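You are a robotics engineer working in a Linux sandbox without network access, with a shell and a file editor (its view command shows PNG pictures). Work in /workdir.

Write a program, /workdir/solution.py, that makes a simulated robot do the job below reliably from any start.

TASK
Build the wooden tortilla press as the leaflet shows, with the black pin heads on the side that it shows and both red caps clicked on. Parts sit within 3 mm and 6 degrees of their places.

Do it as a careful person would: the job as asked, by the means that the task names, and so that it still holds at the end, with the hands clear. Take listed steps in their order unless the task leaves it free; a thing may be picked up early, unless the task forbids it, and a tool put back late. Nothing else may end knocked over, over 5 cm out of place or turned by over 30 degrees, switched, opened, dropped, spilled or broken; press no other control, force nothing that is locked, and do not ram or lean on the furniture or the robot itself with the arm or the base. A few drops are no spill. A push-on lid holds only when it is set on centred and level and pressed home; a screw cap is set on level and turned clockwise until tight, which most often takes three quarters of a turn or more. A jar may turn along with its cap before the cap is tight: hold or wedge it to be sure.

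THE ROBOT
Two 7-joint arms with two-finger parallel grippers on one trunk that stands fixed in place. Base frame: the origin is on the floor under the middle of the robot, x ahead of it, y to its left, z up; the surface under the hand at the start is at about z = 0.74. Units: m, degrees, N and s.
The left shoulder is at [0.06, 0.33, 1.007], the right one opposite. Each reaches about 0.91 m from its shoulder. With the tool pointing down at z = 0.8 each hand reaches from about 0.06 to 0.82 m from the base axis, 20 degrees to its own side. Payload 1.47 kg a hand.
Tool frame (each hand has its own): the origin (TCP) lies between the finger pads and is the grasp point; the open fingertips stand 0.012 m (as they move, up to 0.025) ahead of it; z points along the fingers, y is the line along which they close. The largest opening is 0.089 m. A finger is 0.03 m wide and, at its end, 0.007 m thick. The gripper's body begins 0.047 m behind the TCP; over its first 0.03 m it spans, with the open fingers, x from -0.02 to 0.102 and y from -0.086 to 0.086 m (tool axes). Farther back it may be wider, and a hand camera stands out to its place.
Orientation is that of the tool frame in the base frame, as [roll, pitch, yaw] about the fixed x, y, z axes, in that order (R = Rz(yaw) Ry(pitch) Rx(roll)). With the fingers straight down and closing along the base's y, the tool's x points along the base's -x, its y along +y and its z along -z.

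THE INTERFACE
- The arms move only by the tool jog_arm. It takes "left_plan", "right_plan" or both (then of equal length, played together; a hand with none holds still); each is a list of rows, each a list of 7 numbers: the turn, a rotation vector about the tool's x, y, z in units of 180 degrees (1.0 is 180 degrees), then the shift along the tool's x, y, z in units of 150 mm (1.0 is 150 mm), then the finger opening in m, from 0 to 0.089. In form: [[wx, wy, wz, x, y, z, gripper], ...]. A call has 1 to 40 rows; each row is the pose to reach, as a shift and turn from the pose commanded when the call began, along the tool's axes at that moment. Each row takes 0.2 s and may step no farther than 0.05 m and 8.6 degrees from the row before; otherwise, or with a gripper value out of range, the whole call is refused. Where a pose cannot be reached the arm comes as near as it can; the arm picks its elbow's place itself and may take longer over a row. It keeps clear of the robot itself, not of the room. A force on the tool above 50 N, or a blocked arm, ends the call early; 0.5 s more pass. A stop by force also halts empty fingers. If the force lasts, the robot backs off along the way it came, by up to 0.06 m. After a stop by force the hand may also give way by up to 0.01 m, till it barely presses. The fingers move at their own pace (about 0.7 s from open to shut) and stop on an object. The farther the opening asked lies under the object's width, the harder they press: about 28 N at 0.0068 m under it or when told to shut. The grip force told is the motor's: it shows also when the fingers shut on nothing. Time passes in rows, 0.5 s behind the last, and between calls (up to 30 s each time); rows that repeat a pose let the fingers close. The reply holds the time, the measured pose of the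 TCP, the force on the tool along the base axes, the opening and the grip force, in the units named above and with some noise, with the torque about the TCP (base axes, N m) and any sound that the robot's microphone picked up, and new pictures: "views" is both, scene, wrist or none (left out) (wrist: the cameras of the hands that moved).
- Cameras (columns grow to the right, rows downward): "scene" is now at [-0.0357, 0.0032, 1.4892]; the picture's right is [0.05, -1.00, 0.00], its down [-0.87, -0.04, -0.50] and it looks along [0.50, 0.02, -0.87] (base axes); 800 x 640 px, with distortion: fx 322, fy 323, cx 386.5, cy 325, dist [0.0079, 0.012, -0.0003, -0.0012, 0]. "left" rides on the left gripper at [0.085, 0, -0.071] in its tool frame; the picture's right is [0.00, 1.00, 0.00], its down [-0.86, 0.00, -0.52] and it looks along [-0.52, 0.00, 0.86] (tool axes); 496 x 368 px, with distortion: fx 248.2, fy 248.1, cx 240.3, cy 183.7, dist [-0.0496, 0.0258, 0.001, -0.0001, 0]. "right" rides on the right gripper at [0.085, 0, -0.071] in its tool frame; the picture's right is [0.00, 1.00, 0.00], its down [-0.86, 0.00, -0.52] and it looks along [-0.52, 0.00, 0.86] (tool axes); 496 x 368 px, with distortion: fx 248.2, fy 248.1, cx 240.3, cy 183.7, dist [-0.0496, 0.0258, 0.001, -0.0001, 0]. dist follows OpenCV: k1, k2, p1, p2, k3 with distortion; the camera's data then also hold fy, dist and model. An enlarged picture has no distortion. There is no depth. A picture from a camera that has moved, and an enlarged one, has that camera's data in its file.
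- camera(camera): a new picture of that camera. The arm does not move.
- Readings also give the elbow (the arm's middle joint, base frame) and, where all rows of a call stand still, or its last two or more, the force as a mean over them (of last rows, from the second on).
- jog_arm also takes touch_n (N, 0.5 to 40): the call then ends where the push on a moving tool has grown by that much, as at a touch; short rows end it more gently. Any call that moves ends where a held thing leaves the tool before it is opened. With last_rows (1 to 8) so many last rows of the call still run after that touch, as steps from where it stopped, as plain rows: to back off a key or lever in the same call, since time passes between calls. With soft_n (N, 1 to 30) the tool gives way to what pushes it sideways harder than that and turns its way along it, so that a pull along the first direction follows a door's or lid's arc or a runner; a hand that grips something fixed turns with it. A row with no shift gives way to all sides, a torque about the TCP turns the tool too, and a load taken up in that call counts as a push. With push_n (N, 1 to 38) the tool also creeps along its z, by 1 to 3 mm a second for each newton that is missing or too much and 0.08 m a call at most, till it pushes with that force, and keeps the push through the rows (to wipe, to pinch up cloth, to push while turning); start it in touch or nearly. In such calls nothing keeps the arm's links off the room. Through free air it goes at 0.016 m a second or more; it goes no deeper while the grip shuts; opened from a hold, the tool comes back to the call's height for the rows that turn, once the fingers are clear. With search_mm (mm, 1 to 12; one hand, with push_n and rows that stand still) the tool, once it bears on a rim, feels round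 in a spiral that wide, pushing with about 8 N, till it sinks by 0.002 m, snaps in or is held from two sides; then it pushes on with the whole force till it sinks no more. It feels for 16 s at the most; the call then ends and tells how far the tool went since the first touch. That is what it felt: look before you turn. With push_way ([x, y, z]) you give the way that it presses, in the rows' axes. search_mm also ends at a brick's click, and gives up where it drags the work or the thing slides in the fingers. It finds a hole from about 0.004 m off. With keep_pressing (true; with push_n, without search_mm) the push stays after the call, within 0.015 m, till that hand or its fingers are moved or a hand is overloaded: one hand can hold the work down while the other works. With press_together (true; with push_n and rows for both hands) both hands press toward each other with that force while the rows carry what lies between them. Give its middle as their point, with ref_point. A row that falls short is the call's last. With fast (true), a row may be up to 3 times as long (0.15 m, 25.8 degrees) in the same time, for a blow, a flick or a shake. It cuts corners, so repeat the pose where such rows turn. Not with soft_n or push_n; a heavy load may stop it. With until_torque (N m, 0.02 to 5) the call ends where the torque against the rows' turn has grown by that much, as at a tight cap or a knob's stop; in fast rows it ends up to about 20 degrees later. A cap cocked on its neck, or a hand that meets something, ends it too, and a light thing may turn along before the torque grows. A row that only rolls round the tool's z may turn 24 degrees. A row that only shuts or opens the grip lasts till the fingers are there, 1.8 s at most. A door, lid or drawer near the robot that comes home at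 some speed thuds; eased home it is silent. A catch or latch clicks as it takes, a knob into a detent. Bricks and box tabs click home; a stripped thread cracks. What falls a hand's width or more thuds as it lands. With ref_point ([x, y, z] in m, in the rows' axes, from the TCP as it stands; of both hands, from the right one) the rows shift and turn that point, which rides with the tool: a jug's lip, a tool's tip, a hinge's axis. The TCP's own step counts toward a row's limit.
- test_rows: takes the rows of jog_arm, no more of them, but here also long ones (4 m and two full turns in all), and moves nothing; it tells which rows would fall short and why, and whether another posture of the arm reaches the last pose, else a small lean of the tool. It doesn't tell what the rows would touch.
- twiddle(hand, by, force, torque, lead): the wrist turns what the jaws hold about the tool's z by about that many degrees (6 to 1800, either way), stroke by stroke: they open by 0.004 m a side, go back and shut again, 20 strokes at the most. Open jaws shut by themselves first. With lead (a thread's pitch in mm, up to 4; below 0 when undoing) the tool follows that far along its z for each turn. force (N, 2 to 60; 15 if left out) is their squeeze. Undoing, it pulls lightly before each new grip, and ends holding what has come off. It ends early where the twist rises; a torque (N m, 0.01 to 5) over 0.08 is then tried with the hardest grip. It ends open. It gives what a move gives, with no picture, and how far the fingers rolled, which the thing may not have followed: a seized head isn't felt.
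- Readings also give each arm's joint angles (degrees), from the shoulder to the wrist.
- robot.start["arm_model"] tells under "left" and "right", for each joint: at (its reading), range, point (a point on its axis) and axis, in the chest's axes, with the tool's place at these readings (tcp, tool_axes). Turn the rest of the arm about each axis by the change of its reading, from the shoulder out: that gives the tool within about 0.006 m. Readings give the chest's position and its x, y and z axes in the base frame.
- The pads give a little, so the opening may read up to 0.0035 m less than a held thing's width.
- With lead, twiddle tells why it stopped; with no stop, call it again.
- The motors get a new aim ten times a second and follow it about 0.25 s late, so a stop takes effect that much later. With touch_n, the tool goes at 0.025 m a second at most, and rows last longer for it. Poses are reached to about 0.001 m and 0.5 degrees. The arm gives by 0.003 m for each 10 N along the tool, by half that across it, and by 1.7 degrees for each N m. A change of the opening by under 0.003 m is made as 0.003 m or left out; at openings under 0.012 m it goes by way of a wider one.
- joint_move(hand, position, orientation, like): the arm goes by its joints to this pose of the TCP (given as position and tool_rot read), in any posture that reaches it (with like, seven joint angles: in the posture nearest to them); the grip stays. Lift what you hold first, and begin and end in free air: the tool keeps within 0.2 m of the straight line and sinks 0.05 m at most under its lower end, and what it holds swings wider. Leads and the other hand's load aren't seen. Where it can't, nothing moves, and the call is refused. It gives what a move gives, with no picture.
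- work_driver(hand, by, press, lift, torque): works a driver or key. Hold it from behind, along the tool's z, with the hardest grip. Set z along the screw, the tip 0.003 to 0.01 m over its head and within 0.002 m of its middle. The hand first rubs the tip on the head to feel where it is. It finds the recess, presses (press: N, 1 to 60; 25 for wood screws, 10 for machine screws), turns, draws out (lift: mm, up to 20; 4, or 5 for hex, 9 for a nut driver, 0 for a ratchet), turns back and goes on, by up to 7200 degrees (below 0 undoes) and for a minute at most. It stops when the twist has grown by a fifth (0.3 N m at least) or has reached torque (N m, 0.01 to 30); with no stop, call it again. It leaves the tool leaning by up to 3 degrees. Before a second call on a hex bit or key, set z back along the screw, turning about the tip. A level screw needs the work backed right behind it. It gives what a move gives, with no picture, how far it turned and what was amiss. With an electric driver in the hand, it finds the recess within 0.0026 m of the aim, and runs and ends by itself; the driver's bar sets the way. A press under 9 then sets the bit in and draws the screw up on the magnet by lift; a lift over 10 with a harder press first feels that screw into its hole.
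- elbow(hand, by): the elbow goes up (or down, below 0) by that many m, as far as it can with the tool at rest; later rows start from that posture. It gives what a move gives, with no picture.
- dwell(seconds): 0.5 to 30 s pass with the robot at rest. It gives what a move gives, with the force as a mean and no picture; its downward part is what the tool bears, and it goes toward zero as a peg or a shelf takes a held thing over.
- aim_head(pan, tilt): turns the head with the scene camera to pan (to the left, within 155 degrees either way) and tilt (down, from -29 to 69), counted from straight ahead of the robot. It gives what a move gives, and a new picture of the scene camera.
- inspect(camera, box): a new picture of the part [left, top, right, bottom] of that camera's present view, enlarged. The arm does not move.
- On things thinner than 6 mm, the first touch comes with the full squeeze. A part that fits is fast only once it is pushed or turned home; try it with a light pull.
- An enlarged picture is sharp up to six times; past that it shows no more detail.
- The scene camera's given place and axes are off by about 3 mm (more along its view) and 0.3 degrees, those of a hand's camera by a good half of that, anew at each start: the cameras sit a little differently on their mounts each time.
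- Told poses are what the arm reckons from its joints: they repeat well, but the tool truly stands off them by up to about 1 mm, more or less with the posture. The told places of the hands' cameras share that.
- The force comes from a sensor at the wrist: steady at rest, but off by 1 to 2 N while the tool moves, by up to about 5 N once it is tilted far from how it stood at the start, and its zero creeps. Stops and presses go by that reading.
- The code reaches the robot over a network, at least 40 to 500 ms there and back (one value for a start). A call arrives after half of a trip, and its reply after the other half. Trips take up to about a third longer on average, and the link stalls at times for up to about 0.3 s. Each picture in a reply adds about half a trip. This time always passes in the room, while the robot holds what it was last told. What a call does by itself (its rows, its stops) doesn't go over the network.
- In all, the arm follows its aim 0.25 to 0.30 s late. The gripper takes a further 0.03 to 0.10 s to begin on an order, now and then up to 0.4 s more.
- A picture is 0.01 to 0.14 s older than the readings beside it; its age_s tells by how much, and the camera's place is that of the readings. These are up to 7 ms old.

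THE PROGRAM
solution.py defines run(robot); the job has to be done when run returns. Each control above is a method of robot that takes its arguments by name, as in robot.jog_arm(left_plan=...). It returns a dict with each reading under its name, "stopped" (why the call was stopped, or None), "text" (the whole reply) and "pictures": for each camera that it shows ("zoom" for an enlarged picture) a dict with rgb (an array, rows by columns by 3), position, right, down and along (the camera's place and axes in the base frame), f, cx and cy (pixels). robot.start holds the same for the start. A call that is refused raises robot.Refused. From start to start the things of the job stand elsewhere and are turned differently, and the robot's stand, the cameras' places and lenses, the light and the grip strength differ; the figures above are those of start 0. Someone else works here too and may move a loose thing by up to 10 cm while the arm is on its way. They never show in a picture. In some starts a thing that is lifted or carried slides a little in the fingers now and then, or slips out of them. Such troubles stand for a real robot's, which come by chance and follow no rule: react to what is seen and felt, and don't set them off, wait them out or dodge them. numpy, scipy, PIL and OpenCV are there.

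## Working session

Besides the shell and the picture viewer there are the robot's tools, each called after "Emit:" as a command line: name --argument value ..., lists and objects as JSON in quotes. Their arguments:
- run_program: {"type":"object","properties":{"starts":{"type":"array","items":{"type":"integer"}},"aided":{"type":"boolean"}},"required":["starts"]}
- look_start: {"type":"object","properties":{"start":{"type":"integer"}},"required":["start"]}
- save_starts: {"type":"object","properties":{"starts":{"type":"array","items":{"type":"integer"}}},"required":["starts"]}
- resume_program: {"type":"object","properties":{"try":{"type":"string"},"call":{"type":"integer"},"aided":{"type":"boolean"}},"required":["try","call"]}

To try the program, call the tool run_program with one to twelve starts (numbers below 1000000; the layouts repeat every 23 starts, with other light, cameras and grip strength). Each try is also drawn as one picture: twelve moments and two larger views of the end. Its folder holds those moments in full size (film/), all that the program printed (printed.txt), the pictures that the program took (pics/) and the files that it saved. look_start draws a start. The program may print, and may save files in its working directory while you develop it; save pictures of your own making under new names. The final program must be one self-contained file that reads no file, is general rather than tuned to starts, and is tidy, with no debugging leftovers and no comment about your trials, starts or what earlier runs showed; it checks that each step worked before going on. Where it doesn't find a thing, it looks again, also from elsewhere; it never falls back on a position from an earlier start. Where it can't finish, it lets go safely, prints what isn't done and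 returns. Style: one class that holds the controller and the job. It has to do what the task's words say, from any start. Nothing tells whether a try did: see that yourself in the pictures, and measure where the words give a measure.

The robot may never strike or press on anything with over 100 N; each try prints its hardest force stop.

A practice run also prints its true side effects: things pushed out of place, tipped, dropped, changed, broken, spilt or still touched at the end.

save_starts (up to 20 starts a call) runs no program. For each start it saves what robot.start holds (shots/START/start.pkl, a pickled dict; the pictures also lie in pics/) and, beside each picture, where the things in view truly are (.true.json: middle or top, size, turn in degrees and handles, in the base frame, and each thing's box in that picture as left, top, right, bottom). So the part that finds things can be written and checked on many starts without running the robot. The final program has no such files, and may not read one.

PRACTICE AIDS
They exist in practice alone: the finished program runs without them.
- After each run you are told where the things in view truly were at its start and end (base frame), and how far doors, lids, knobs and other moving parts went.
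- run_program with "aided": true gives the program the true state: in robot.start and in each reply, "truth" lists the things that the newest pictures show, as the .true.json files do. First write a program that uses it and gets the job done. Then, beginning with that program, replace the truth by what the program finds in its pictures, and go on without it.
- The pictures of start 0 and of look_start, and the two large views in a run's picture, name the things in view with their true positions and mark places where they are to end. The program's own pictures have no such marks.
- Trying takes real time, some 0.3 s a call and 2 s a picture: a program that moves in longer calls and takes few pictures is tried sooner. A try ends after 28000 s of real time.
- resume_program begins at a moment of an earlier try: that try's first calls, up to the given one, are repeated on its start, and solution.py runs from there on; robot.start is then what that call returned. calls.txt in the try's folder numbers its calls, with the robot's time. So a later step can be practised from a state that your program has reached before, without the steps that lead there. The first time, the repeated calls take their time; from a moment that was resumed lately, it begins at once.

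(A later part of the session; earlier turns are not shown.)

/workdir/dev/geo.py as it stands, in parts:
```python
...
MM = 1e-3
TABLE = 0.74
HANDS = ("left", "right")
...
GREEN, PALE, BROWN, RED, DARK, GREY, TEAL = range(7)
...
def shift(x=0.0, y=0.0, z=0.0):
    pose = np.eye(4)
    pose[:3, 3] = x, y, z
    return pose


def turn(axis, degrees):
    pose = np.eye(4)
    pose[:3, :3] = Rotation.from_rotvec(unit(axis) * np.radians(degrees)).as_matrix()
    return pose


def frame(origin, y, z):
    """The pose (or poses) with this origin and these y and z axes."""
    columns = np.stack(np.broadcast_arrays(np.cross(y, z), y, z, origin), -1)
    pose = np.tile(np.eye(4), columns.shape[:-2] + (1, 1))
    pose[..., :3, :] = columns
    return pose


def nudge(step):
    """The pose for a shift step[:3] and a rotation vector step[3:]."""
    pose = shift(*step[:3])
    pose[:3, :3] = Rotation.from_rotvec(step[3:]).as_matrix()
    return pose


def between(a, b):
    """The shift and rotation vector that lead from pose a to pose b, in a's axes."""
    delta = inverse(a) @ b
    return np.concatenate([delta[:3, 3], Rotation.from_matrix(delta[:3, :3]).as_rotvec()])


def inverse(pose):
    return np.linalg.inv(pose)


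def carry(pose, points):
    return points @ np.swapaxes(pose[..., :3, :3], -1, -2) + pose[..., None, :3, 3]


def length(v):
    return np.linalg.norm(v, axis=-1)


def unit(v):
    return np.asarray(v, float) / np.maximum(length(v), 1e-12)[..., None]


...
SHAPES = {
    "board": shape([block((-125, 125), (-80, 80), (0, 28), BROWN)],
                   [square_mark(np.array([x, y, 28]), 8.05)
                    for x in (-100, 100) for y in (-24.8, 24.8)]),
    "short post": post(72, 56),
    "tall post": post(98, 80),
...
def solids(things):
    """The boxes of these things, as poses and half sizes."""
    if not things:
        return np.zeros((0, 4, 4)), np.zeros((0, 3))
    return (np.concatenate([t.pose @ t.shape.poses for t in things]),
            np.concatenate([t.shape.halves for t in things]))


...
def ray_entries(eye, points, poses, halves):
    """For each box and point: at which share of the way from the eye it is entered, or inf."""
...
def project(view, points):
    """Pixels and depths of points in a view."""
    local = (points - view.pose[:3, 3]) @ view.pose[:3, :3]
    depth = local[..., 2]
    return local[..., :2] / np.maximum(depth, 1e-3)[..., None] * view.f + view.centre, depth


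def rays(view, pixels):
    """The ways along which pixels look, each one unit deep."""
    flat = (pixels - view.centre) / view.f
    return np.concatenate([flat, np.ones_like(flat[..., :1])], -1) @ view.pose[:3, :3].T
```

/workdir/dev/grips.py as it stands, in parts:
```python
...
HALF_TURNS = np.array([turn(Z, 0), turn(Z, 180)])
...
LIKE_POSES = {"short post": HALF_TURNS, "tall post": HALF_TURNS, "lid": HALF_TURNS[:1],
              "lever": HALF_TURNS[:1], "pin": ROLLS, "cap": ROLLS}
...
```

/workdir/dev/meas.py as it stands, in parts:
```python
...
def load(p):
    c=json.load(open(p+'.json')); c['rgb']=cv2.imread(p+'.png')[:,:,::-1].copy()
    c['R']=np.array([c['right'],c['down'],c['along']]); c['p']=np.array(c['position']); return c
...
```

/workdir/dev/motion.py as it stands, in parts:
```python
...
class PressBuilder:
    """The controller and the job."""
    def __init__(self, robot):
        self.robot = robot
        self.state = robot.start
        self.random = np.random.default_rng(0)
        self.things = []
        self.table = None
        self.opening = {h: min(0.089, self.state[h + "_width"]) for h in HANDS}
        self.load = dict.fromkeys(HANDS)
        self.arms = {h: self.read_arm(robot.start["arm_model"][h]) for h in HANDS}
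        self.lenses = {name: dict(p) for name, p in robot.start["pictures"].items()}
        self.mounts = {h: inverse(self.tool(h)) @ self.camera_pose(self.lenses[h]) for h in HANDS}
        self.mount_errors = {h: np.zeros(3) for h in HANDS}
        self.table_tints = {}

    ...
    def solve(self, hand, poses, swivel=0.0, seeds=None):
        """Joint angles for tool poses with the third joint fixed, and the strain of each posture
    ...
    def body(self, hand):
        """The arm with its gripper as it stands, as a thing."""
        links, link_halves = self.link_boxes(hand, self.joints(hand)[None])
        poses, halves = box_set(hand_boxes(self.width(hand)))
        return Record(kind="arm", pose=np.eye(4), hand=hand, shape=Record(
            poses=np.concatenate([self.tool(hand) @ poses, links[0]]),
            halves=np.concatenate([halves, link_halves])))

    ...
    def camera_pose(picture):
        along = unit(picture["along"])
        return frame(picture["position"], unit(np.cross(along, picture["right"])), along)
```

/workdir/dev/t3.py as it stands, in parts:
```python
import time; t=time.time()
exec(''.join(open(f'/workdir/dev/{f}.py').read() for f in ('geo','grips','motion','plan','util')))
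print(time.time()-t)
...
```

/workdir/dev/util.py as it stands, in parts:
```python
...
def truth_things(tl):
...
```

View /workdir/pics/m.png

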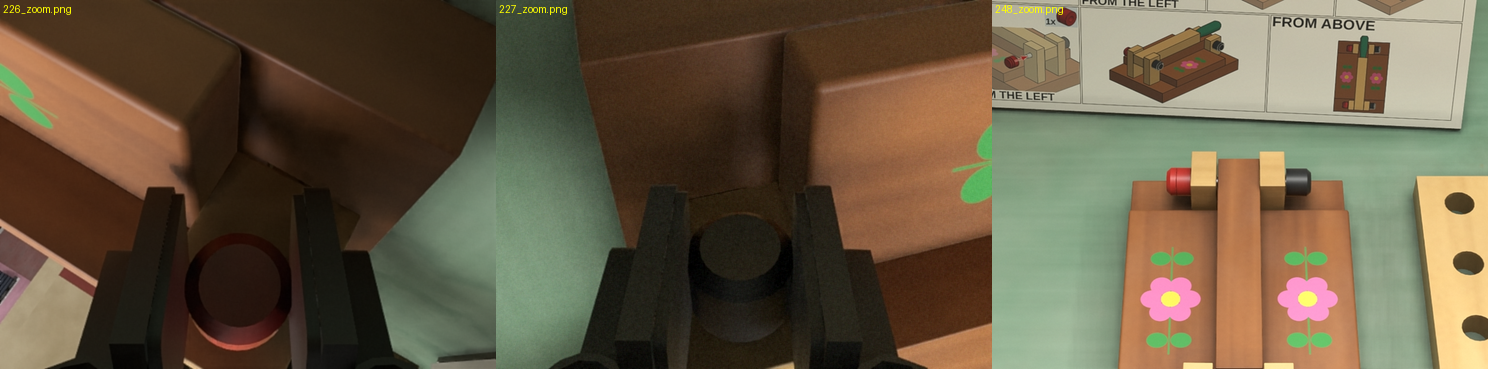

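```bash
cd /workdir; cat > dev/sight.py <<'E'


# ---------------------------------------------------------------- pictures

# For each colour: log(R/G) and log(B/G), counted from the table's, and how much these vary.
TINTS = np.array([(0, 0, 0.05, 0.06), (0.34, -0.29, 0.06, 0.11), (0.54, -0.18, 0.07, 0.10),
                  (1.0, 0.08, 0.19, 0.10), (0.13, 0.07, 0.10, 0.10), (0.18, 0.03, 0.05, 0.06),
                  (-0.55, -0.12, 0.15, 0.10)])


def tints(rgb):
    """log(R/G), log(B/G) and log(G) of each pixel."""
    logs = np.log(cv2.GaussianBlur(rgb.astype(np.float32), (0, 0), 1.0) + 4)
    return logs[..., [0, 2, 1]] - logs[..., 1:2] * np.float32([1, 1, 0])


def colour_shares(rgb, table):
    """How likely each pixel is to be of each colour, given the tints of the table."""
    tint = tints(rgb)
    glare = np.clip((cv2.blur(rgb, (3, 3)).max(-1, keepdims=True) - 205.0) / 50, 0, 1) ** 2
    shade = (tint[..., 2] - table[2])
    noise = 2.0 * np.exp(-tint[..., 2:])
    odds = []
    for colour, (*mean, spread_a, spread_b) in enumerate(TINTS):
        sigma = np.hypot([spread_a, spread_b], noise)
        miss = (tint[..., :2] - (mean + table[:2]) * (1 - 0.55 * glare)) / sigma
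        odds.append((1 + (miss ** 2).sum(-1) / 6) ** -4 / np.sqrt(sigma.prod(-1)))
    dark = 1 / (1 + np.exp(np.clip((shade + 0.7) / 0.12, -30, 30)))
    odds[DARK] *= 2 * dark
    odds[GREEN] *= 1 - 0.7 * dark
    odds = np.array(odds, np.float32)
    return odds / (odds.sum(0) + 0.02)


def pixel_grid(view):
    rows, columns = view.shares.shape[1:]
    return np.stack(np.meshgrid(np.arange(columns), np.arange(rows)), -1).astype(float)


def on_plane(view, pixels, height):
    """Where the pixels' rays meet a level plane."""
    ways = rays(view, pixels)
    steps = (height - view.pose[2, 3]) / np.minimum(ways[..., 2], -1e-3)
    return view.pose[:3, 3] + ways * steps[..., None]


def corners(poses, halves):
    return carry(poses, np.array(list(itertools.product((-1, 1), repeat=3))) * halves[:, None])


def paint(view, things, margin):
    """Draws the things' boxes into the view's maps of depth and of explained colours."""
    size = view.depth.shape[::-1]
    for thing in things:
        poses, halves = solids([thing])
        halves = halves + margin
        for k, points in enumerate(corners(poses, halves)):
            pixels, depths = project(view, points)
            if depths.max() < 0.01:
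                continue
            low, high = (np.clip(p, 0, size).astype(int) for p in (pixels.min(0), pixels.max(0) + 2))
            part = np.s_[low[1]:high[1], low[0]:high[0]]
            eye, ways = view.pose[:3, 3], view.ways[part]
            hits = ray_entries(eye, eye + ways.reshape(-1, 3), poses[k:k + 1], halves[k:k + 1])
            hits = np.where(hits > 0, hits, np.inf).reshape(ways.shape[:2])
            view.depth[part] = np.minimum(view.depth[part], hits + 4 * margin)
            if thing.kind in ("arm", "leaflet"):
                view.open[:, *part] &= hits == np.inf
            else:
                view.open[thing.shape.colours[k], *part] &= hits == np.inf


def colour_match(views, shape, poses, samples=60):
    """For each pose of a shape: how much of its colours it would explain less what speaks against
    it, and how much of it is in sight; both in mm² over all views."""
    pick = slice(None, None, len(shape.skin) // samples // 2 * 2 + 1)
    points = carry(poses, shape.skin[pick])
    normals = shape.normal[pick] @ np.swapaxes(poses[:, :3, :3], 1, 2)
    area = shape.area[pick] * shape.area.sum() / shape.area[pick].sum()
    score, seen = np.zeros((2, len(poses)))
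    for view in views:
        pixels, depth = project(view, points)
        u, v = np.moveaxis(np.rint(np.clip(pixels, -1, 9999)).astype(int), -1, 0)
        rows, columns = view.depth.shape
        inside = (u >= 0) & (u < columns) & (v >= 0) & (v < rows)
        u, v = u * inside, v * inside
        facing = np.maximum((unit(view.pose[:3, 3] - points) * normals).sum(-1), 0)
        weight = area * facing * (inside & (depth < view.depth[v, u]))
        score += (weight * view.evidence[shape.colour[pick], v, u]).sum(1)
        seen += weight.sum(1)
    return score, seen


def edge_lines(view, thing, blockers, most=260):
    """The thing's edge points that the view shows: their places, their pixels, the way across the
    edge in the picture (outward at an outline), and the colour inside."""
    shape, eye = thing.shape, view.pose[:3, 3]
    toward = unit(carry(inverse(thing.pose), eye[None]) - shape.edge)
    a, b = (toward * shape.side_a).sum(1), (toward * shape.side_b).sum(1)
    outline = (a > 0) != (b > 0)
    points = carry(thing.pose, shape.edge)
    pixels, depth = project(view, points)
    size = np.array(view.light.shape[1::-1])
    keep = (outline | shape.crease & (np.minimum(a, b) > 0.12)) & (depth > 0.03)
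    keep = np.flatnonzero(keep & ((pixels > 4) & (pixels < size - 5)).all(1))
    own = ray_entries(eye, points[keep], thing.pose @ shape.poses, shape.halves)
    own[shape.edge_of[keep], np.arange(len(keep))] = np.inf
    entries = np.vstack([own, ray_entries(eye, points[keep], *blockers)])
    keep = keep[~((entries > 0) & (entries < 1 - 1.5 * MM / depth[keep])).any(0)]
    keep = keep[::len(keep) // most + 1]

    def in_picture(ways):
        return project(view, points[keep] + MM * ways[keep] @ thing.pose[:3, :3].T)[0] - pixels[keep]

    along = unit(in_picture(shape.along))
    across = along[:, ::-1] * [1, -1]
    across *= np.where((across * in_picture(shape.side_a + shape.side_b)).sum(1) < 0, -1, 1)[:, None]
    return Record(view=view, thing=thing, points=points[keep], pixels=pixels[keep], across=across,
                  along=along, depth=depth[keep], outline=outline[keep],
                  colour=shape.colours[shape.edge_of[keep]])


STEPS = np.arange(-32, 33)


def edge_profiles(lines, step):
    """Along each line across an edge: how likely each step is the edge, and its exact place."""
    view = lines.view
    spots = (lines.pixels[:, None, None] + step * STEPS[:, None, None] * lines.across[:, None, None]
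             + np.arange(-3, 4, 1.5)[:, None] * lines.along[:, None, None]).astype(np.float32)
    flat = spots.reshape(len(spots), -1, 2)
    light = cv2.remap(cv2.GaussianBlur(view.light, (0, 0), 0.4 + 0.4 * step), flat, None,
                      cv2.INTER_LINEAR, borderMode=cv2.BORDER_REPLICATE)
    slope = length(np.gradient(light.reshape(*spots.shape[:3], 3).mean(2), axis=1))
    before, after = np.roll(slope, 1, 1), np.roll(slope, -1, 1)
    places = STEPS + np.clip((after - before) / np.maximum(4 * slope - 2 * before - 2 * after, 1e-9),
                             -0.5, 0.5)
    floor = np.maximum(3 * np.median(slope, 1, keepdims=True), 0.025)
    strength = (slope >= np.maximum(before, after)) * slope ** 2 / (slope ** 2 + floor ** 2)
    u, v = np.clip(np.rint(spots[:, :, 2]), 0, np.array(view.light.shape[1::-1]) - 1).astype(int).T
    share = view.shares[lines.colour, v, u].T
    inside, outside = np.roll(share, 3, 1), np.roll(share, -3, 1)
    agree = np.where(lines.outline[:, None], inside, np.maximum(inside, outside))
    strength[:, [0, -1]] = 0
    return strength * (0.4 + 0.6 * np.sqrt(agree)), places * step


def freedom(members, pose, mm, degrees):
    """Things or views that may have moved together, by about so much in the axes of the pose."""
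    sigma = np.concatenate([np.broadcast_to(mm, 3) * MM, np.radians(np.broadcast_to(degrees, 3))])
    return Record(members=members, pose=pose.copy(), sigma=sigma, done=np.zeros(6))


def fit_edges(views, freedoms, others, random):
    """Moves things and views within their freedoms till the things' edges lie on the pictures'.
    Each moved thing gets its support, the share of its edge points found, and their number."""
    things = list({id(m): m for f in freedoms for m in f.members if hasattr(m, "shape")}.values())
    for thing in things:
        thing.support = thing.shown = 0
    for reach in (1.0, 0.25, 0.0):
        sets = []
        for view, thing in itertools.product(views, things):
            rest = [t for t in things + others if t is not thing and not (
                t.kind == "rest" and thing.kind == "pin")]
            lines = edge_lines(view, thing, solids(rest + view.arms))
            if len(lines.points) < 3:
                continue
            rate = lines.across @ view.pose[:3, :2].T * view.f
            rate -= ((lines.pixels - view.centre) * lines.across).sum(1)[:, None] * view.pose[:3, 2]
            rate /= lines.depth[:, None]
            lines.rates = np.hstack([
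                (any(m is thing for m in f.members) - any(m is view for m in f.members)) * f.sigma
                * np.hstack([rate @ f.pose[:3, :3],
                             np.cross(lines.points - f.pose[:3, 3], rate) @ f.pose[:3, :3]])
                for f in freedoms])
            step = max(1.0, reach * np.percentile(length(lines.rates), 80) / 12)
            lines.strength, lines.places = edge_profiles(lines, step)
            lines.step = np.full(len(rate), step)
            lines.blur = np.hypot(0.7 * step, 0.3 * MM * view.f / lines.depth)
            sets.append(lines)
        if not sets:
            return
        rates, strength, places, steps, blur = (np.concatenate([getattr(s, name) for s in sets])
                                                for name in ("rates", "strength", "places", "step", "blur"))
        done = np.concatenate([f.done for f in freedoms])
        move = np.zeros(len(done))
        for scale, k in itertools.product((reach, reach / 3) if reach else (), range(len(freedoms))):
            own = np.s_[6 * k:6 * k + 6]
            rows = np.flatnonzero(rates[:, own].any(1))
            rows = rows[::len(rows) // 500 + 1]
            if not len(rows):
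                continue
            width = max(1.0, 0.22 * scale * np.median(length(rates[rows, own]) / steps[rows]))
            wide = (strength[rows, None] * np.exp(-0.5 * ((STEPS[:, None] - STEPS) / width) ** 2)).max(2)
            trials = np.tile(move, (1200, 1))
            trials[1:, own] += scale * 1.2 * random.standard_normal((1199, 6))
            cells = np.clip(np.rint(trials @ rates[rows].T / steps[rows]), -32, 32).astype(int) + 32
            found = wide[np.arange(len(rows)), cells].sum(1) / max(len(rows), 60)
            move = trials[np.argmax(found - 0.006 * ((trials + done) ** 2).sum(1))]
        every = np.arange(len(rates))
        for slack in (2.5, 2.0, 1.5, 1.2, 1.0, 1.0):
            miss = (places - (rates @ move)[:, None]) / blur[:, None]
            fitting = strength * np.exp(-0.5 * (miss / slack / 1.5) ** 2)
            best = fitting.argmax(1)
            weighted = rates.T * fitting[every, best] / blur ** 2 / 6
            move = np.linalg.solve(weighted @ rates + np.eye(len(move)),
                                   weighted @ places[every, best] - done)
        for f, step in zip(freedoms, move.reshape(-1, 6)):
            change = f.pose @ nudge(step * f.sigma) @ inverse(f.pose)
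            f.done, f.pose = f.done + step, change @ f.pose
            for member in f.members:
                member.pose = change @ member.pose
    owner = np.concatenate([[id(s.thing)] * len(s.points) for s in sets])
    for thing in things:
        found = fitting[every, best][owner == id(thing)]
        thing.shown, thing.support = len(found), found.sum() / max(len(found), 1)
E
cat > dev/vision.py <<'E'

    def make_view(self, camera, picture):
        pose = self.camera_pose(picture) @ self.camera_errors[camera]
        view = Record(camera=camera, pose=pose, f=picture["f"], rgb=picture["rgb"],
                      centre=np.array([picture["cx"], picture["cy"]]),
                      light=np.log(picture["rgb"].astype(np.float32) + 16),
                      arms=[self.body(hand) for hand in HANDS])
        if camera not in self.table_tints:
            tint = tints(view.rgb)[::4, ::4]
            rows, columns = np.indices(tint.shape[:2]) * 4
            x, y, _ = np.moveaxis(on_plane(view, np.stack([columns, rows], -1), TABLE), -1, 0)
            tint = tint[(x > 0.25) & (x < 0.85) & (np.abs(y) < 0.6)]
            tint = tint[tint[:, 2] > np.percentile(tint[:, 2], 25)]
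            self.table_tints[camera] = np.median(tint[tint[:, 0] < np.percentile(tint[:, 0], 15) + 0.09], 0)
        view.shares = colour_shares(view.rgb, self.table_tints[camera])
        return view

    def find_table(self, view):
        green = cv2.morphologyEx(np.uint8(view.shares[GREEN] > 0.5), cv2.MORPH_OPEN, np.ones((7, 7)))
        _, labels, stats, _ = cv2.connectedComponentsWithStats(green)
        sizes = stats[:, cv2.CC_STAT_AREA] * (np.arange(len(stats)) > 0)
        points = on_plane(view, pixel_grid(view)[(sizes > 0.25 * sizes.max())[labels]], TABLE)
        middle, size, angle = cv2.minAreaRect(points[:, :2].astype(np.float32))
        pose = shift(*middle, TABLE) @ turn(Z, angle)
        self.table = Record(pose=pose, half=np.array(size) / 2,
                            sides=np.array([points[:, 1].min(), points[:, 1].max()]))

    def inside_table(self, points):
        """How far points lie within the table's edges."""
        local = carry(inverse(self.table.pose), points)
        return (self.table.half - np.abs(local[..., :2])).min(-1)

    # ------------------------------------------------------------ finding things

    def weigh(self, view):
        """What each pixel says for or against a new thing of each colour."""
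        view.evidence = np.where(view.open, 2.3 * view.shares - 1.3, 0.15 * view.shares - 0.15)
        view.evidence *= np.where(view.on_table, 1, 0.1)
        view.evidence[GREY] = (view.open[GREY] * (view.shares[GREY] + view.shares[DARK] * view.on_table)
                               - 1.3 * view.shares[GREEN])

    def settle(self, kind, lie, spots):
        """Poses of a thing that lies a certain way at spots (x, y, turn), on what is there."""
        shape = SHAPES[kind]
        poses = frame(spots * [1, 1, 0], np.stack([-np.sin(spots[:, 2]), np.cos(spots[:, 2]),
                                                   0 * spots[:, 2]], -1), Z) @ lie
        under = shape.skin[carry(lie, shape.normal)[:, 2] - lie[2, 3] < -0.8]
        points = carry(poses, under[::len(under) // 30 + 1])
        cells = np.clip(np.rint((points[..., :2] + 1.2) / 0.004).astype(int), 0, 599)
        poses[:, 2, 3] += (self.heights[cells[..., 1], cells[..., 0]] - points[..., 2]).max(1)
        return poses

    def guesses(self, views, kind, lie, count=3):
        """The likeliest few poses for a thing of this kind that lies this way."""
        shape = SHAPES[kind]
        colour, size = shape.colours[0], shape.halves.max()
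        anchor = carry(lie, shape.poses[0, None, :3, 3])[0]
        low = carry(lie, shape.skin)[:, 2].min()
        seeds = []
        for view in views:
            pixels = np.argwhere(view.evidence[colour] * view.on_table > 0.4)[:, ::-1]
            if len(pixels):
                heights = TABLE + anchor[2] - low + self.random.choice([0, 0, 0.025], 500)
                seeds.append(on_plane(view, self.random.choice(pixels, 500), heights))
        if not seeds:
            return []
        spots = np.vstack(seeds)
        spots[:, 2] = self.random.uniform(0, 2 * np.pi, len(spots))
        for scale in (0.3, 0.2, 0.12, 0.07, 0.04, 0):
            poses = self.settle(kind, lie, spots)
            scores = colour_match(views, shape, poses, 150 if scale < 0.1 else 60)[0]
            scores[self.inside_table(poses[:, :3, 3]) < 0] = -np.inf
            best = []
            while len(best) < 2 * count and scores.max() > -np.inf:
                best.append(scores.argmax())
                apart = spots - spots[best[-1]]
                scores[(length(apart[:, :2]) < 0.5 * size) & (np.cos(apart[:, 2]) > 0.85)] = -np.inf
            steps = self.random.standard_normal((len(best), 70, 3)) * [size, size, 1.5] * scale
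            steps[:, 0] = 0
            spots = (spots[best][:, None] + steps).reshape(-1, 3)
        return [Record(kind=kind, shape=shape, pose=poses[k]) for k in best[:count]]

    def lying_freedom(self, thing, mm, degrees, tilt=0.4):
        middle = carry(thing.pose, thing.shape.poses[0, None, :3, 3])[0]
        return freedom([thing], shift(*middle), (mm, mm, 2.5 * tilt), (tilt, tilt, degrees))

    def rate(self, views, things):
        for thing in things:
            score, seen = colour_match(views, thing.shape, thing.pose[None], 999)
            thing.score, thing.seen = score[0], seen[0]
        return sorted((t for t in things if t.score > 0.15 * t.seen), key=lambda t: -t.score)

    def adopt(self, views, thing):
        """Takes a thing into the picture of the table."""
        self.things.append(thing)
        for view in views:
            paint(view, [thing], 2.5 * MM)
            self.weigh(view)
        if thing.kind != "leaflet":
            for points in corners(*solids([thing])):
                top = points[:, 2].max() - (5 * MM if thing.kind == "rest" else 0)
                cells = cv2.convexHull(np.rint((points[:, :2] + 1.2) / 0.004).astype(np.int32))
                foot = cv2.fillConvexPoly(np.zeros(self.heights.shape, np.float32), cells, top)
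                self.heights = np.maximum(self.heights, cv2.erode(foot, np.ones((3, 3))))

    def find_things(self, views, known, wanted):
        """Explains the views by the known things and, one after the other, the wanted ones."""
        self.things, self.heights = [], np.full((600, 600), TABLE)
        for view in views:
            pixels = pixel_grid(view)
            view.ways, view.depth = rays(view, pixels), np.full(pixels.shape[:2], np.inf)
            view.on_table = self.inside_table(on_plane(view, pixels, TABLE)) > 0.004
            view.open = np.ones(view.shares.shape, bool)
            paint(view, view.arms, 0)
            self.weigh(view)
        for thing in known:
            self.adopt(views, thing)
        for kinds in wanted:
            kinds = list(kinds)
            while kinds:
                found = self.rate(views, [guess for kind in sorted(set(kinds)) for lie in LIES[kind]
                                          for guess in self.guesses(views, kind, lie)])
                found = [t for t in found[:4] if t.score > 0.7 * found[0].score]
                for thing in found:
                    size = thing.shape.halves.max()
                    fit_edges(views, [self.lying_freedom(thing, 3 + 30 * size, min(12, 0.25 / size + 1))]
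                              + [freedom([v], v.pose, 0.7, 0.1) for v in views[:0]], self.things, self.random)
                found = self.rate(views, found)
                if not found:
                    break
                thing = max(found, key=lambda t: t.score * (0.3 + t.support))
                self.adopt(views, thing)
                kinds.remove(thing.kind)
E
cat >> dev/sight.py <<'E'


def lie(kind, *turns):
    """A way to lie: the turns, with the middle of the shape's first piece over the origin."""
    pose = np.linalg.multi_dot([np.eye(4), np.eye(4), *turns])
    return pose @ shift(*-SHAPES[kind].poses[0, :3, 3])


LIES = {kind: [lie(kind)] for kind in SHAPES}
for post_kind in ("short post", "tall post"):
    LIES[post_kind] += [lie(post_kind, turn(X, 90)), lie(post_kind, turn(Y, 90))]
LIES["pin"] = [lie("pin", turn(Y, 90)), lie("pin", turn(Y, 95))]
LIES["cap"] += [lie("cap", turn(Y, 90)), lie("cap", turn(Y, 180))]
FURNISHINGS = [["leaflet"], ["board"], ["lid"], ["block"], ["lever"], ["rest"], ["pin"] * 2,
               ["short post", "tall post"] * 2, ["cap"] * 2]
E
sed -i 's/        self.mount_errors = {h: np.zeros(3) for h in HANDS}/        self.camera_errors = {name: np.eye(4) for name in self.lenses}/' dev/motion.py
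cat > dev/lab.py <<'E'
import time
exec(''.join(open(f'/workdir/dev/{f}.py').read() for f in ('geo','grips','sight','motion','vision','plan','util')))
def undist(p):
    if p.get('dist') is None or not np.any(p['dist']): return p
    K=np.array([[p['f'],0,p['cx']],[0,p.get('fy',p['f']),p['cy']],[0,0,1]]); K2=K.copy(); K2[1,1]=K2[0,0]
    h,w=p['rgb'].shape[:2]; m=cv2.initUndistortRectifyMap(K,np.array(p['dist'],float),None,K2,(w,h),cv2.CV_32FC1)
    return dict(p,rgb=cv2.remap(p['rgb'],*m,cv2.INTER_CUBIC,borderMode=cv2.BORDER_REPLICATE))
def survey(n):
    f=sorted(glob.glob(f'/workdir/runs/*_start{n}/survey.pkl'))[-1]
    log,start=pickle.load(open(f,'rb'))
    b=PressBuilder(Record(start=start)); vs=[]
    for name,p,st in log:
        b.state=st; vs.append(b.make_view(name,undist(p)))
    return b,vs,truth_things(start['truth'])
PAL=np.array([(60,160,60),(240,220,120),(150,80,30),(255,0,0),(0,0,0),(190,190,190),(0,200,200)],float)
def classes(v): return np.uint8(np.tensordot(v.shares,PAL,(0,0))+(1-v.shares.sum(0))[...,None]*np.array([255,0,255]))
def draw(v,things,im=None,s=1):
    im=cv2.resize(v.rgb if im is None else im,None,fx=s,fy=s,interpolation=cv2.INTER_CUBIC).copy()
    for t in things:
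        l=edge_lines(v,t,solids([u for u in things if u is not t and not(u.kind=='rest' and t.kind=='pin')]+v.arms),9999)
        for p in l.pixels: cv2.circle(im,tuple(np.int32((p*s+(s-1)/2)*16)),10,(0,0,255),-1,cv2.LINE_AA,4)
    return im
def sheet(ims,cols,w=640,out='/workdir/pics/m.png'):
    h=int(w*.77); ims=[cv2.resize(i,(w,h),interpolation=cv2.INTER_AREA) for i in ims]
    ims+= [ims[0]*0]*(-len(ims)%cols)
    cv2.imwrite(out,np.vstack([np.hstack(ims[i:i+cols]) for i in range(0,len(ims),cols)])[:,:,::-1])
def mid(t): return carry(t.pose,t.shape.poses[0,None,:3,3])[0]
def compare(things,truth):
    out=[]
    for t in truth:
        c=[u for u in things if u.kind==t.kind]
        if not c: out.append(t.kind+':MISSING'); continue
        u=min(c,key=lambda u:length(mid(u)-mid(t)))
        like=LIKE_POSES.get(t.kind,HALF_TURNS if t.kind!='leaflet' else HALF_TURNS[:1])
        a=min(np.degrees(length(between(u.pose@S,t.pose)[3:])) for S in like) if len(like)<5 else np.degrees(np.arccos(np.clip(u.pose[:3,2]@t.pose[:3,2],-1,1)))
        d=length(mid(u)-mid(t))*1e3
        out.append(f'{t.kind[:3]} {d:.0f}/{a:.0f} s{u.support:.2f}'+(' BAD' if d>9 or a>12 else ''))
    return '; '.join(out)
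E
cat > dev/v1.py <<'E'
exec(open('/workdir/dev/lab.py').read())
ims=[]
for n in (0,5,10,19):
    b,vs,tr=survey(n); b.find_table(vs[0]); print(n,b.table.pose[:2,3],b.table.half,b.table_tints)
    for k in (1,3,5): ims+=[vs[k].rgb,classes(vs[k])]
sheet(ims,6,330)
E
python dev/v1.py
```

```text
0 [0.561 0.003] [0.36  0.652] {'scene': array([-0.161, -0.201,  4.999], dtype=float32), 'left': array([-0.144, -0.18 ,  4.645], dtype=float32), 'right': array([-0.145, -0.195,  4.859], dtype=float32)}
5 [0.524 0.058] [0.349 0.645] {'scene': array([-0.174, -0.041,  5.249], dtype=float32), 'left': array([-0.074, -0.088,  5.121], dtype=float32), 'right': array([-0.215, -0.037,  5.324], dtype=float32)}
10 [ 0.7   -0.055] [0.358 0.651] {'scene': array([-0.229, -0.218,  4.918], dtype=float32), 'left': array([-0.154, -0.241,  4.816], dtype=float32), 'right': array([-0.136, -0.223,  4.891], dtype=float32)}
19 [0.539 0.104] [0.36  0.652] {'scene': array([-0.168, -0.174,  5.077], dtype=float32), 'left': array([-0.138, -0.183,  5.073], dtype=float32), 'right': array([-0.183, -0.173,  5.086], dtype=float32)}
```

View /workdir/pics/m.png

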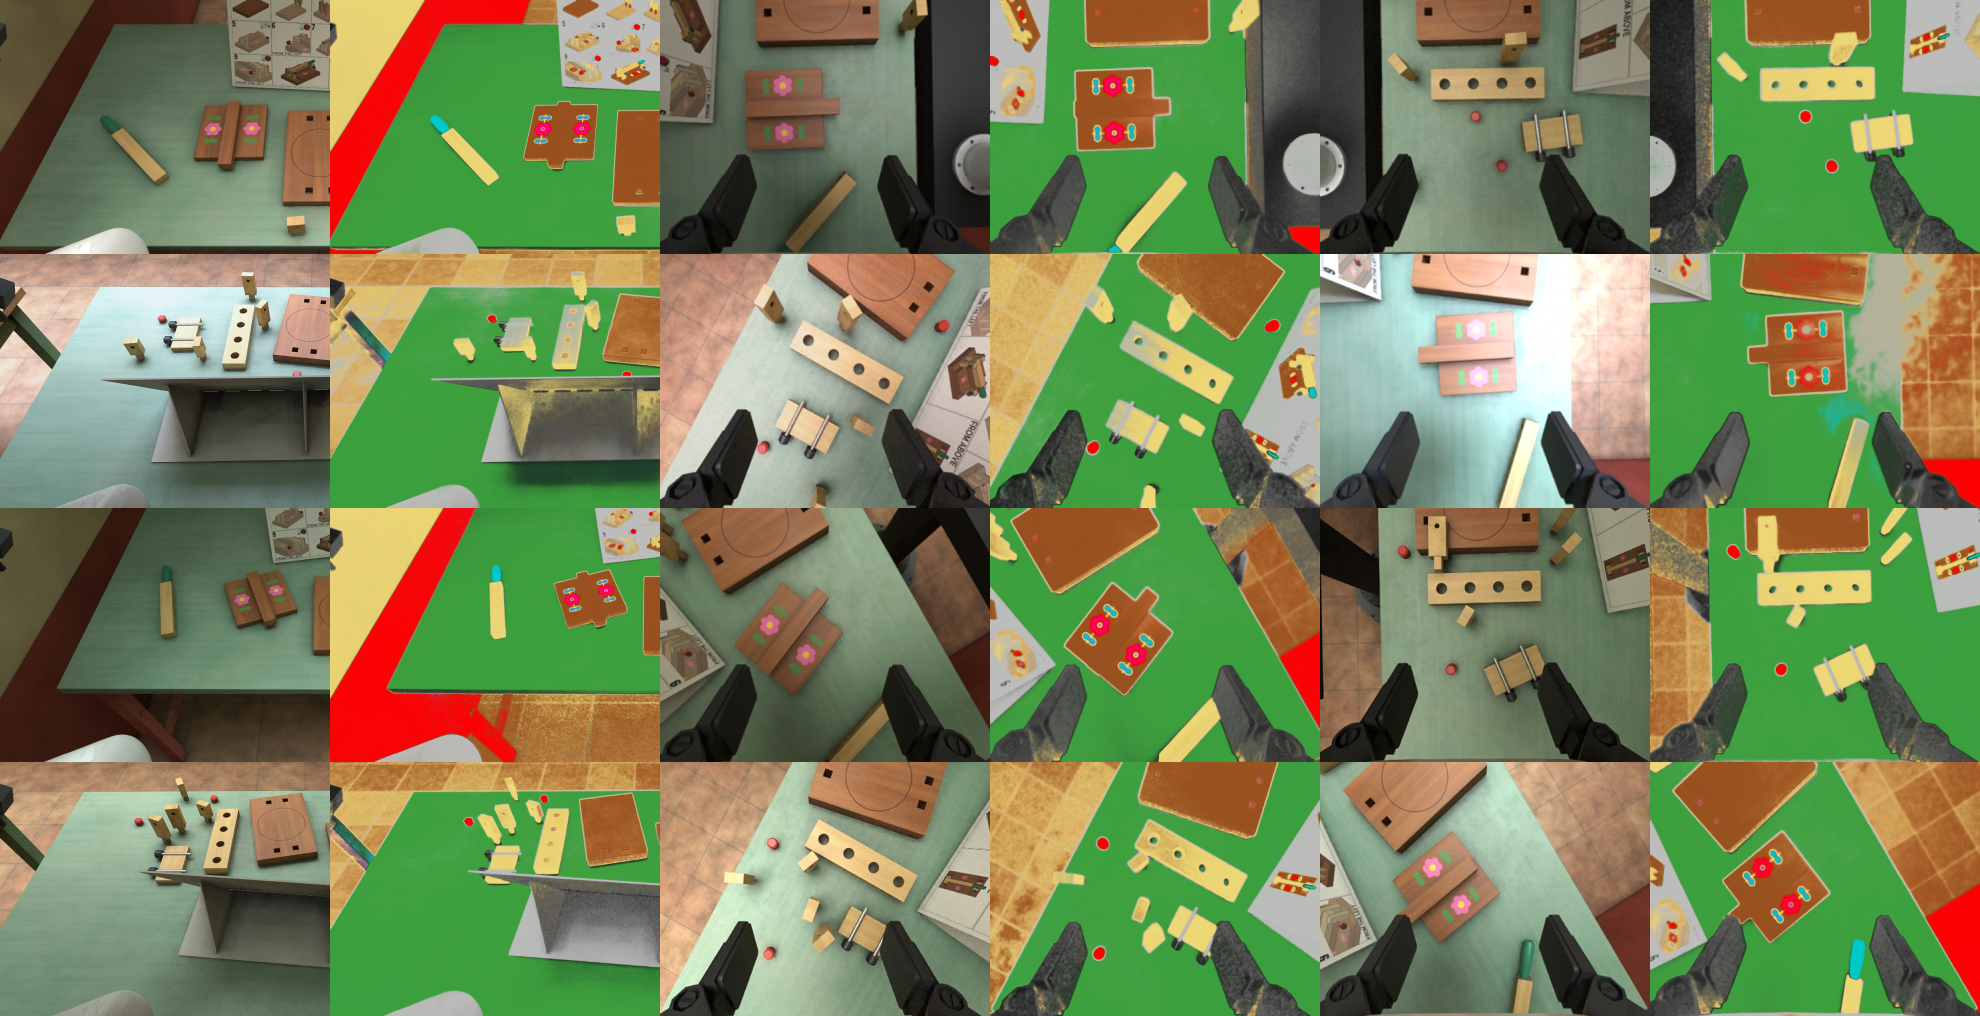

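```bash
cd /workdir; python - <<'E'
s=open('dev/vision.py').read()
a=s.index('        view.evidence = np.where(view.open'); b=s.index('    def settle')
s=s[:a]+'''        says = np.tensordot(EVIDENCE, view.shares, 1)
        view.evidence = np.where(view.open, says, np.minimum(says, 0)) * np.where(view.on_table, 1, 0.15)

'''+s[b:]
open('dev/vision.py','w').write(s)
s=open('dev/sight.py').read()
s=s.replace('''def tints(rgb):''','''# What a pixel that looks like a colour (column) says for a thing of a colour (row) being there.
EVIDENCE = np.float32([(1, 0, 0, 0, 0, 0, 0),
                       (-1.3, 1, -0.7, -1, -0.5, 0.1, -1),
                       (-1.3, -0.5, 1, 0, -0.5, -0.2, 0),
                       (-1.3, -1, -0.3, 1, -0.5, -0.5, -1),
                       (-1, -1, -1, -1, 1, 0.3, -1),
                       (-1.3, -0.1, -0.1, 0, 0.5, 1, 0),
                       (-1, -1, -1, -1, 0, -0.5, 1)])


def tints(rgb):''')
open('dev/sight.py','w').write(s)
E
cat > dev/v2.py <<'E'
exec(open('/workdir/dev/lab.py').read())
import sys
ims=[]
for n in map(int,sys.argv[1:]):
    b,vs,tr=survey(n); b.find_table(vs[0]); vs=[vs[k] for k in (1,2,3,5)]
    t=time.time(); b.find_things(vs,[],FURNISHINGS); print(n,f'{time.time()-t:.1f}s',len(b.things),compare(b.things,tr))
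    ims+=[draw(v,b.things) for v in vs]
sheet(ims[:12],4,500)
E
python dev/v2.py 5 10 19 0 1 2 4 6 11 20 21
```

```text
5 9.6s 14 boa 14/1 s0.57 BAD; sho 8/1 s0.67; sho 9/1 s0.58 BAD; tal 3/3 s0.43; tal 6/22 s0.44 BAD; lid 7/1 s0.55; lev 3/1 s0.56; pin 6/2 s0.45; pin 6/3 s0.53; cap 4/0 s0.44; cap 2/180 s0.50 BAD
10 9.4s 14 boa 2/0 s0.73; sho 7/3 s0.60; sho 4/3 s0.61; tal 4/4 s0.54; tal 17/89 s0.72 BAD; lid 2/0 s0.72; lev 1/1 s0.77; pin 4/1 s0.49; pin 4/1 s0.49; cap 3/180 s0.69 BAD; cap 2/180 s0.80 BAD; res 3/0 s0.68; blo 3/0 s0.71
19 8.3s 14 boa 2/0 s0.63; sho 2/1 s0.82; sho 3/0 s0.69; tal 2/2 s0.74; tal 2/1 s0.66; lid 2/0 s0.54; lev 5/1 s0.48; pin 1/1 s0.59; pin 3/1 s0.59; cap 3/180 s0.74 BAD; cap 3/180 s0.75 BAD; lea 7/1 s0.53; res 2/0 s0.66; blo 2/0 s0.76
0 8.0s 14 boa 3/1 s0.54; sho 2/1 s0.47; sho 5/1 s0.52; tal 5/0 s0.77; tal 6/0 s0.49; lid 2/0 s0.47; lev 6/1 s0.58; pin 6/2 s0.44; pin 7/9 s0.38; cap 5/180 s0.67 BAD; cap 6/180 s0.54 BAD; blo 5/0 s0.53; res 2/0 s0.51; lea 3/1 s0.66
1 8.5s 14 boa 8/1 s0.48; sho 11/2 s0.63 BAD; sho 7/1 s0.50; tal 4/0 s0.54; tal 8/2 s0.58; lid 6/1 s0.64; lev 2/0 s0.69; pin 501/171 s0.34 BAD; pin 454/171 s0.34 BAD; cap 396/180 s0.29 BAD; cap 503/180 s0.29 BAD; lea 8/1 s0.42; res 11/1 s0.55 BAD; blo 10/0 s0.49 BAD
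2 8.6s 14 boa 2/1 s0.62; sho 2/1 s0.72; sho 1/1 s0.76; tal 3/0 s0.82; tal 3/0 s0.67; lid 1/1 s0.60; lev 4/1 s0.57; pin 4/0 s0.58; pin 5/0 s0.58; cap 3/180 s0.70 BAD; cap 3/0 s0.68; lea 8/1 s0.48
4 8.3s 14 boa 3/1 s0.76; sho 2/1 s0.75; sho 1/0 s0.78; tal 4/0 s0.80; tal 1/1 s0.76; lid 3/0 s0.66; lev 3/1 s0.49; pin 4/0 s0.68; pin 3/0 s0.68; cap 2/0 s0.71; cap 3/180 s0.79 BAD; lea 8/1 s0.55; res 2/1 s0.82; blo 2/0 s0.77
6 8.4s 14 boa 2/1 s0.63; sho 3/0 s0.55; sho 3/1 s0.51; tal 3/0 s0.60; tal 2/1 s0.61; lid 2/1 s0.59; lev 4/0 s0.53; pin 2/1 s0.58; pin 2/2 s0.55; cap 1/0 s0.64; cap 2/0 s0.84; res 1/2 s0.64; blo 2/0 s0.68
11 9.0s 14 boa 2/0 s0.85; sho 17/86 s0.57 BAD; sho 2/1 s0.78; tal 6/0 s0.71; tal 3/0 s0.69; lid 2/0 s0.77; lev 2/1 s0.71; pin 2/1 s0.55; pin 2/0 s0.50; cap 4/0 s0.79; cap 3/180 s0.79 BAD; blo 2/0 s0.82; res 2/0 s0.65; lea 7/1 s0.68
20 8.8s 14 boa 3/1 s0.66; sho 4/1 s0.53; sho 3/1 s0.64; tal 6/0 s0.51; tal 4/3 s0.49; lid 2/0 s0.65; lev 2/1 s0.72; pin 6/0 s0.55; pin 6/1 s0.50; cap 4/180 s0.62 BAD; cap 3/90 s0.51 BAD; res 4/1 s0.69; blo 4/0 s0.61
21 7.8s 14 boa 3/1 s0.66; sho 25/179 s0.58 BAD; sho 6/1 s0.62; tal 7/4 s0.66; tal 5/2 s0.66; lid 2/1 s0.56; lev 5/0 s0.63; pin 9/6 s0.44; pin 9/7 s0.54 BAD; cap 2/180 s0.72 BAD; cap 2/180 s0.68 BAD; blo 3/1 s0.67; res 4/1 s0.62
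```

View /workdir/pics/m.png

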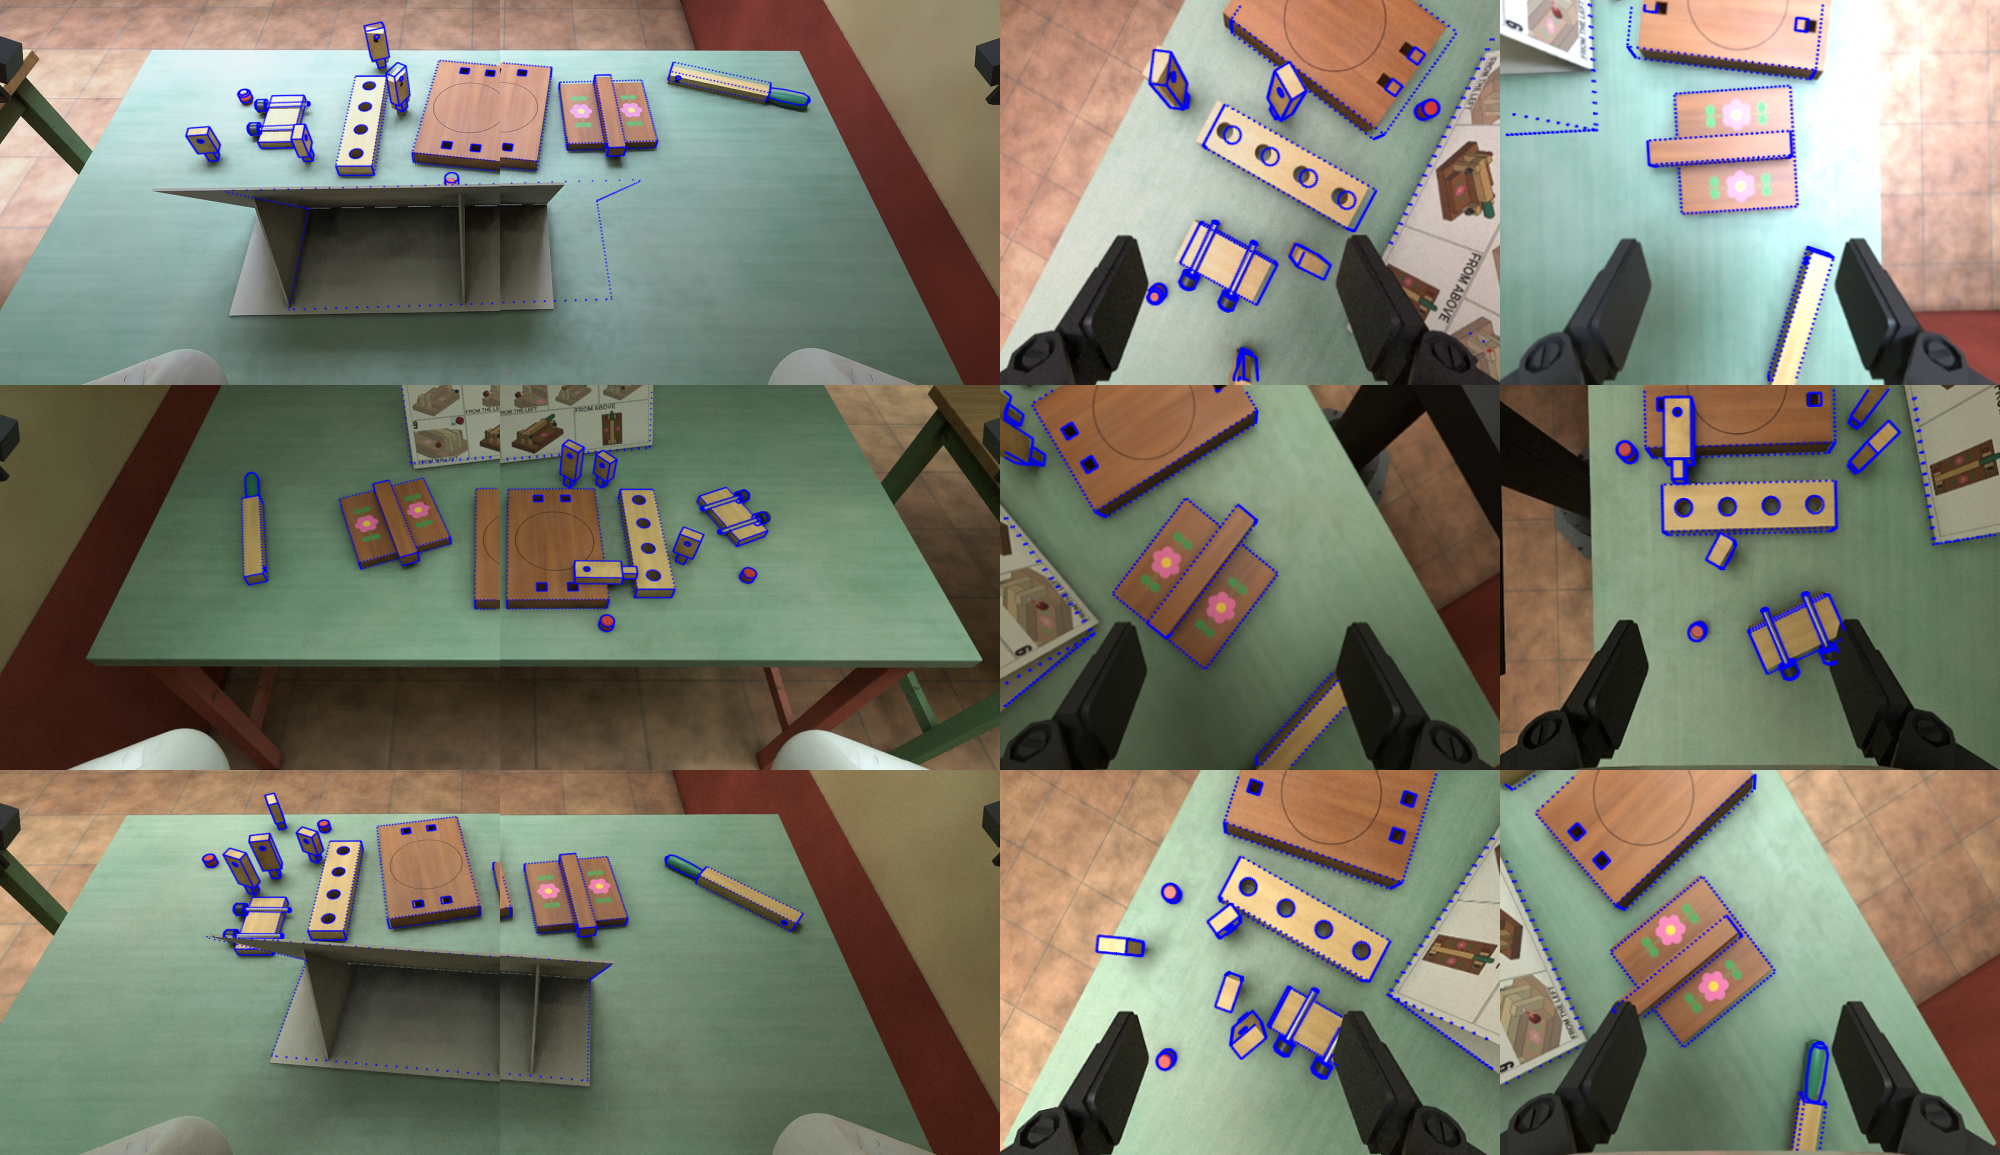

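```bash
cd /workdir; cat > dev/v3.py <<'E'
exec(open('/workdir/dev/lab.py').read())
ims=[]
for n in (1,19):
    b,vs,tr=survey(n); v=vs[4]
    T=v.pose@inverse(b.mounts['left'])
    im=np.uint8(255*(v.rgb/255.)**.55)
    im=cv2.resize(im,None,fx=4,fy=4,interpolation=cv2.INTER_CUBIC)
    def line(p,q,c):
        u=project(v,carry(T,np.array([p,q])*MM))[0]*4+1.5; cv2.line(im,tuple(np.int32(u[0]*16)),tuple(np.int32(u[1]*16)),c,1,cv2.LINE_AA,4)
    for s in(-1,1):
        y=44.4*s
        for p,q in [((15,y,12),(-15,y,12)),((-15,y,12),(-15,y,-25)),((15,y,12),(15,y,-25)),((15,y,12),(15,y+7*s,12)),((15,y+7*s,12),(15,y+7*s,-10))]: line(p,q,(255,0,0))
    ims.append(np.hstack([im[300:1400,:450],im[300:1400,-450:]]))
cv2.imwrite('pics/m.png',np.hstack(ims)[:,:,::-1])
E
python dev/v3.py
```

```text
(no output)
```

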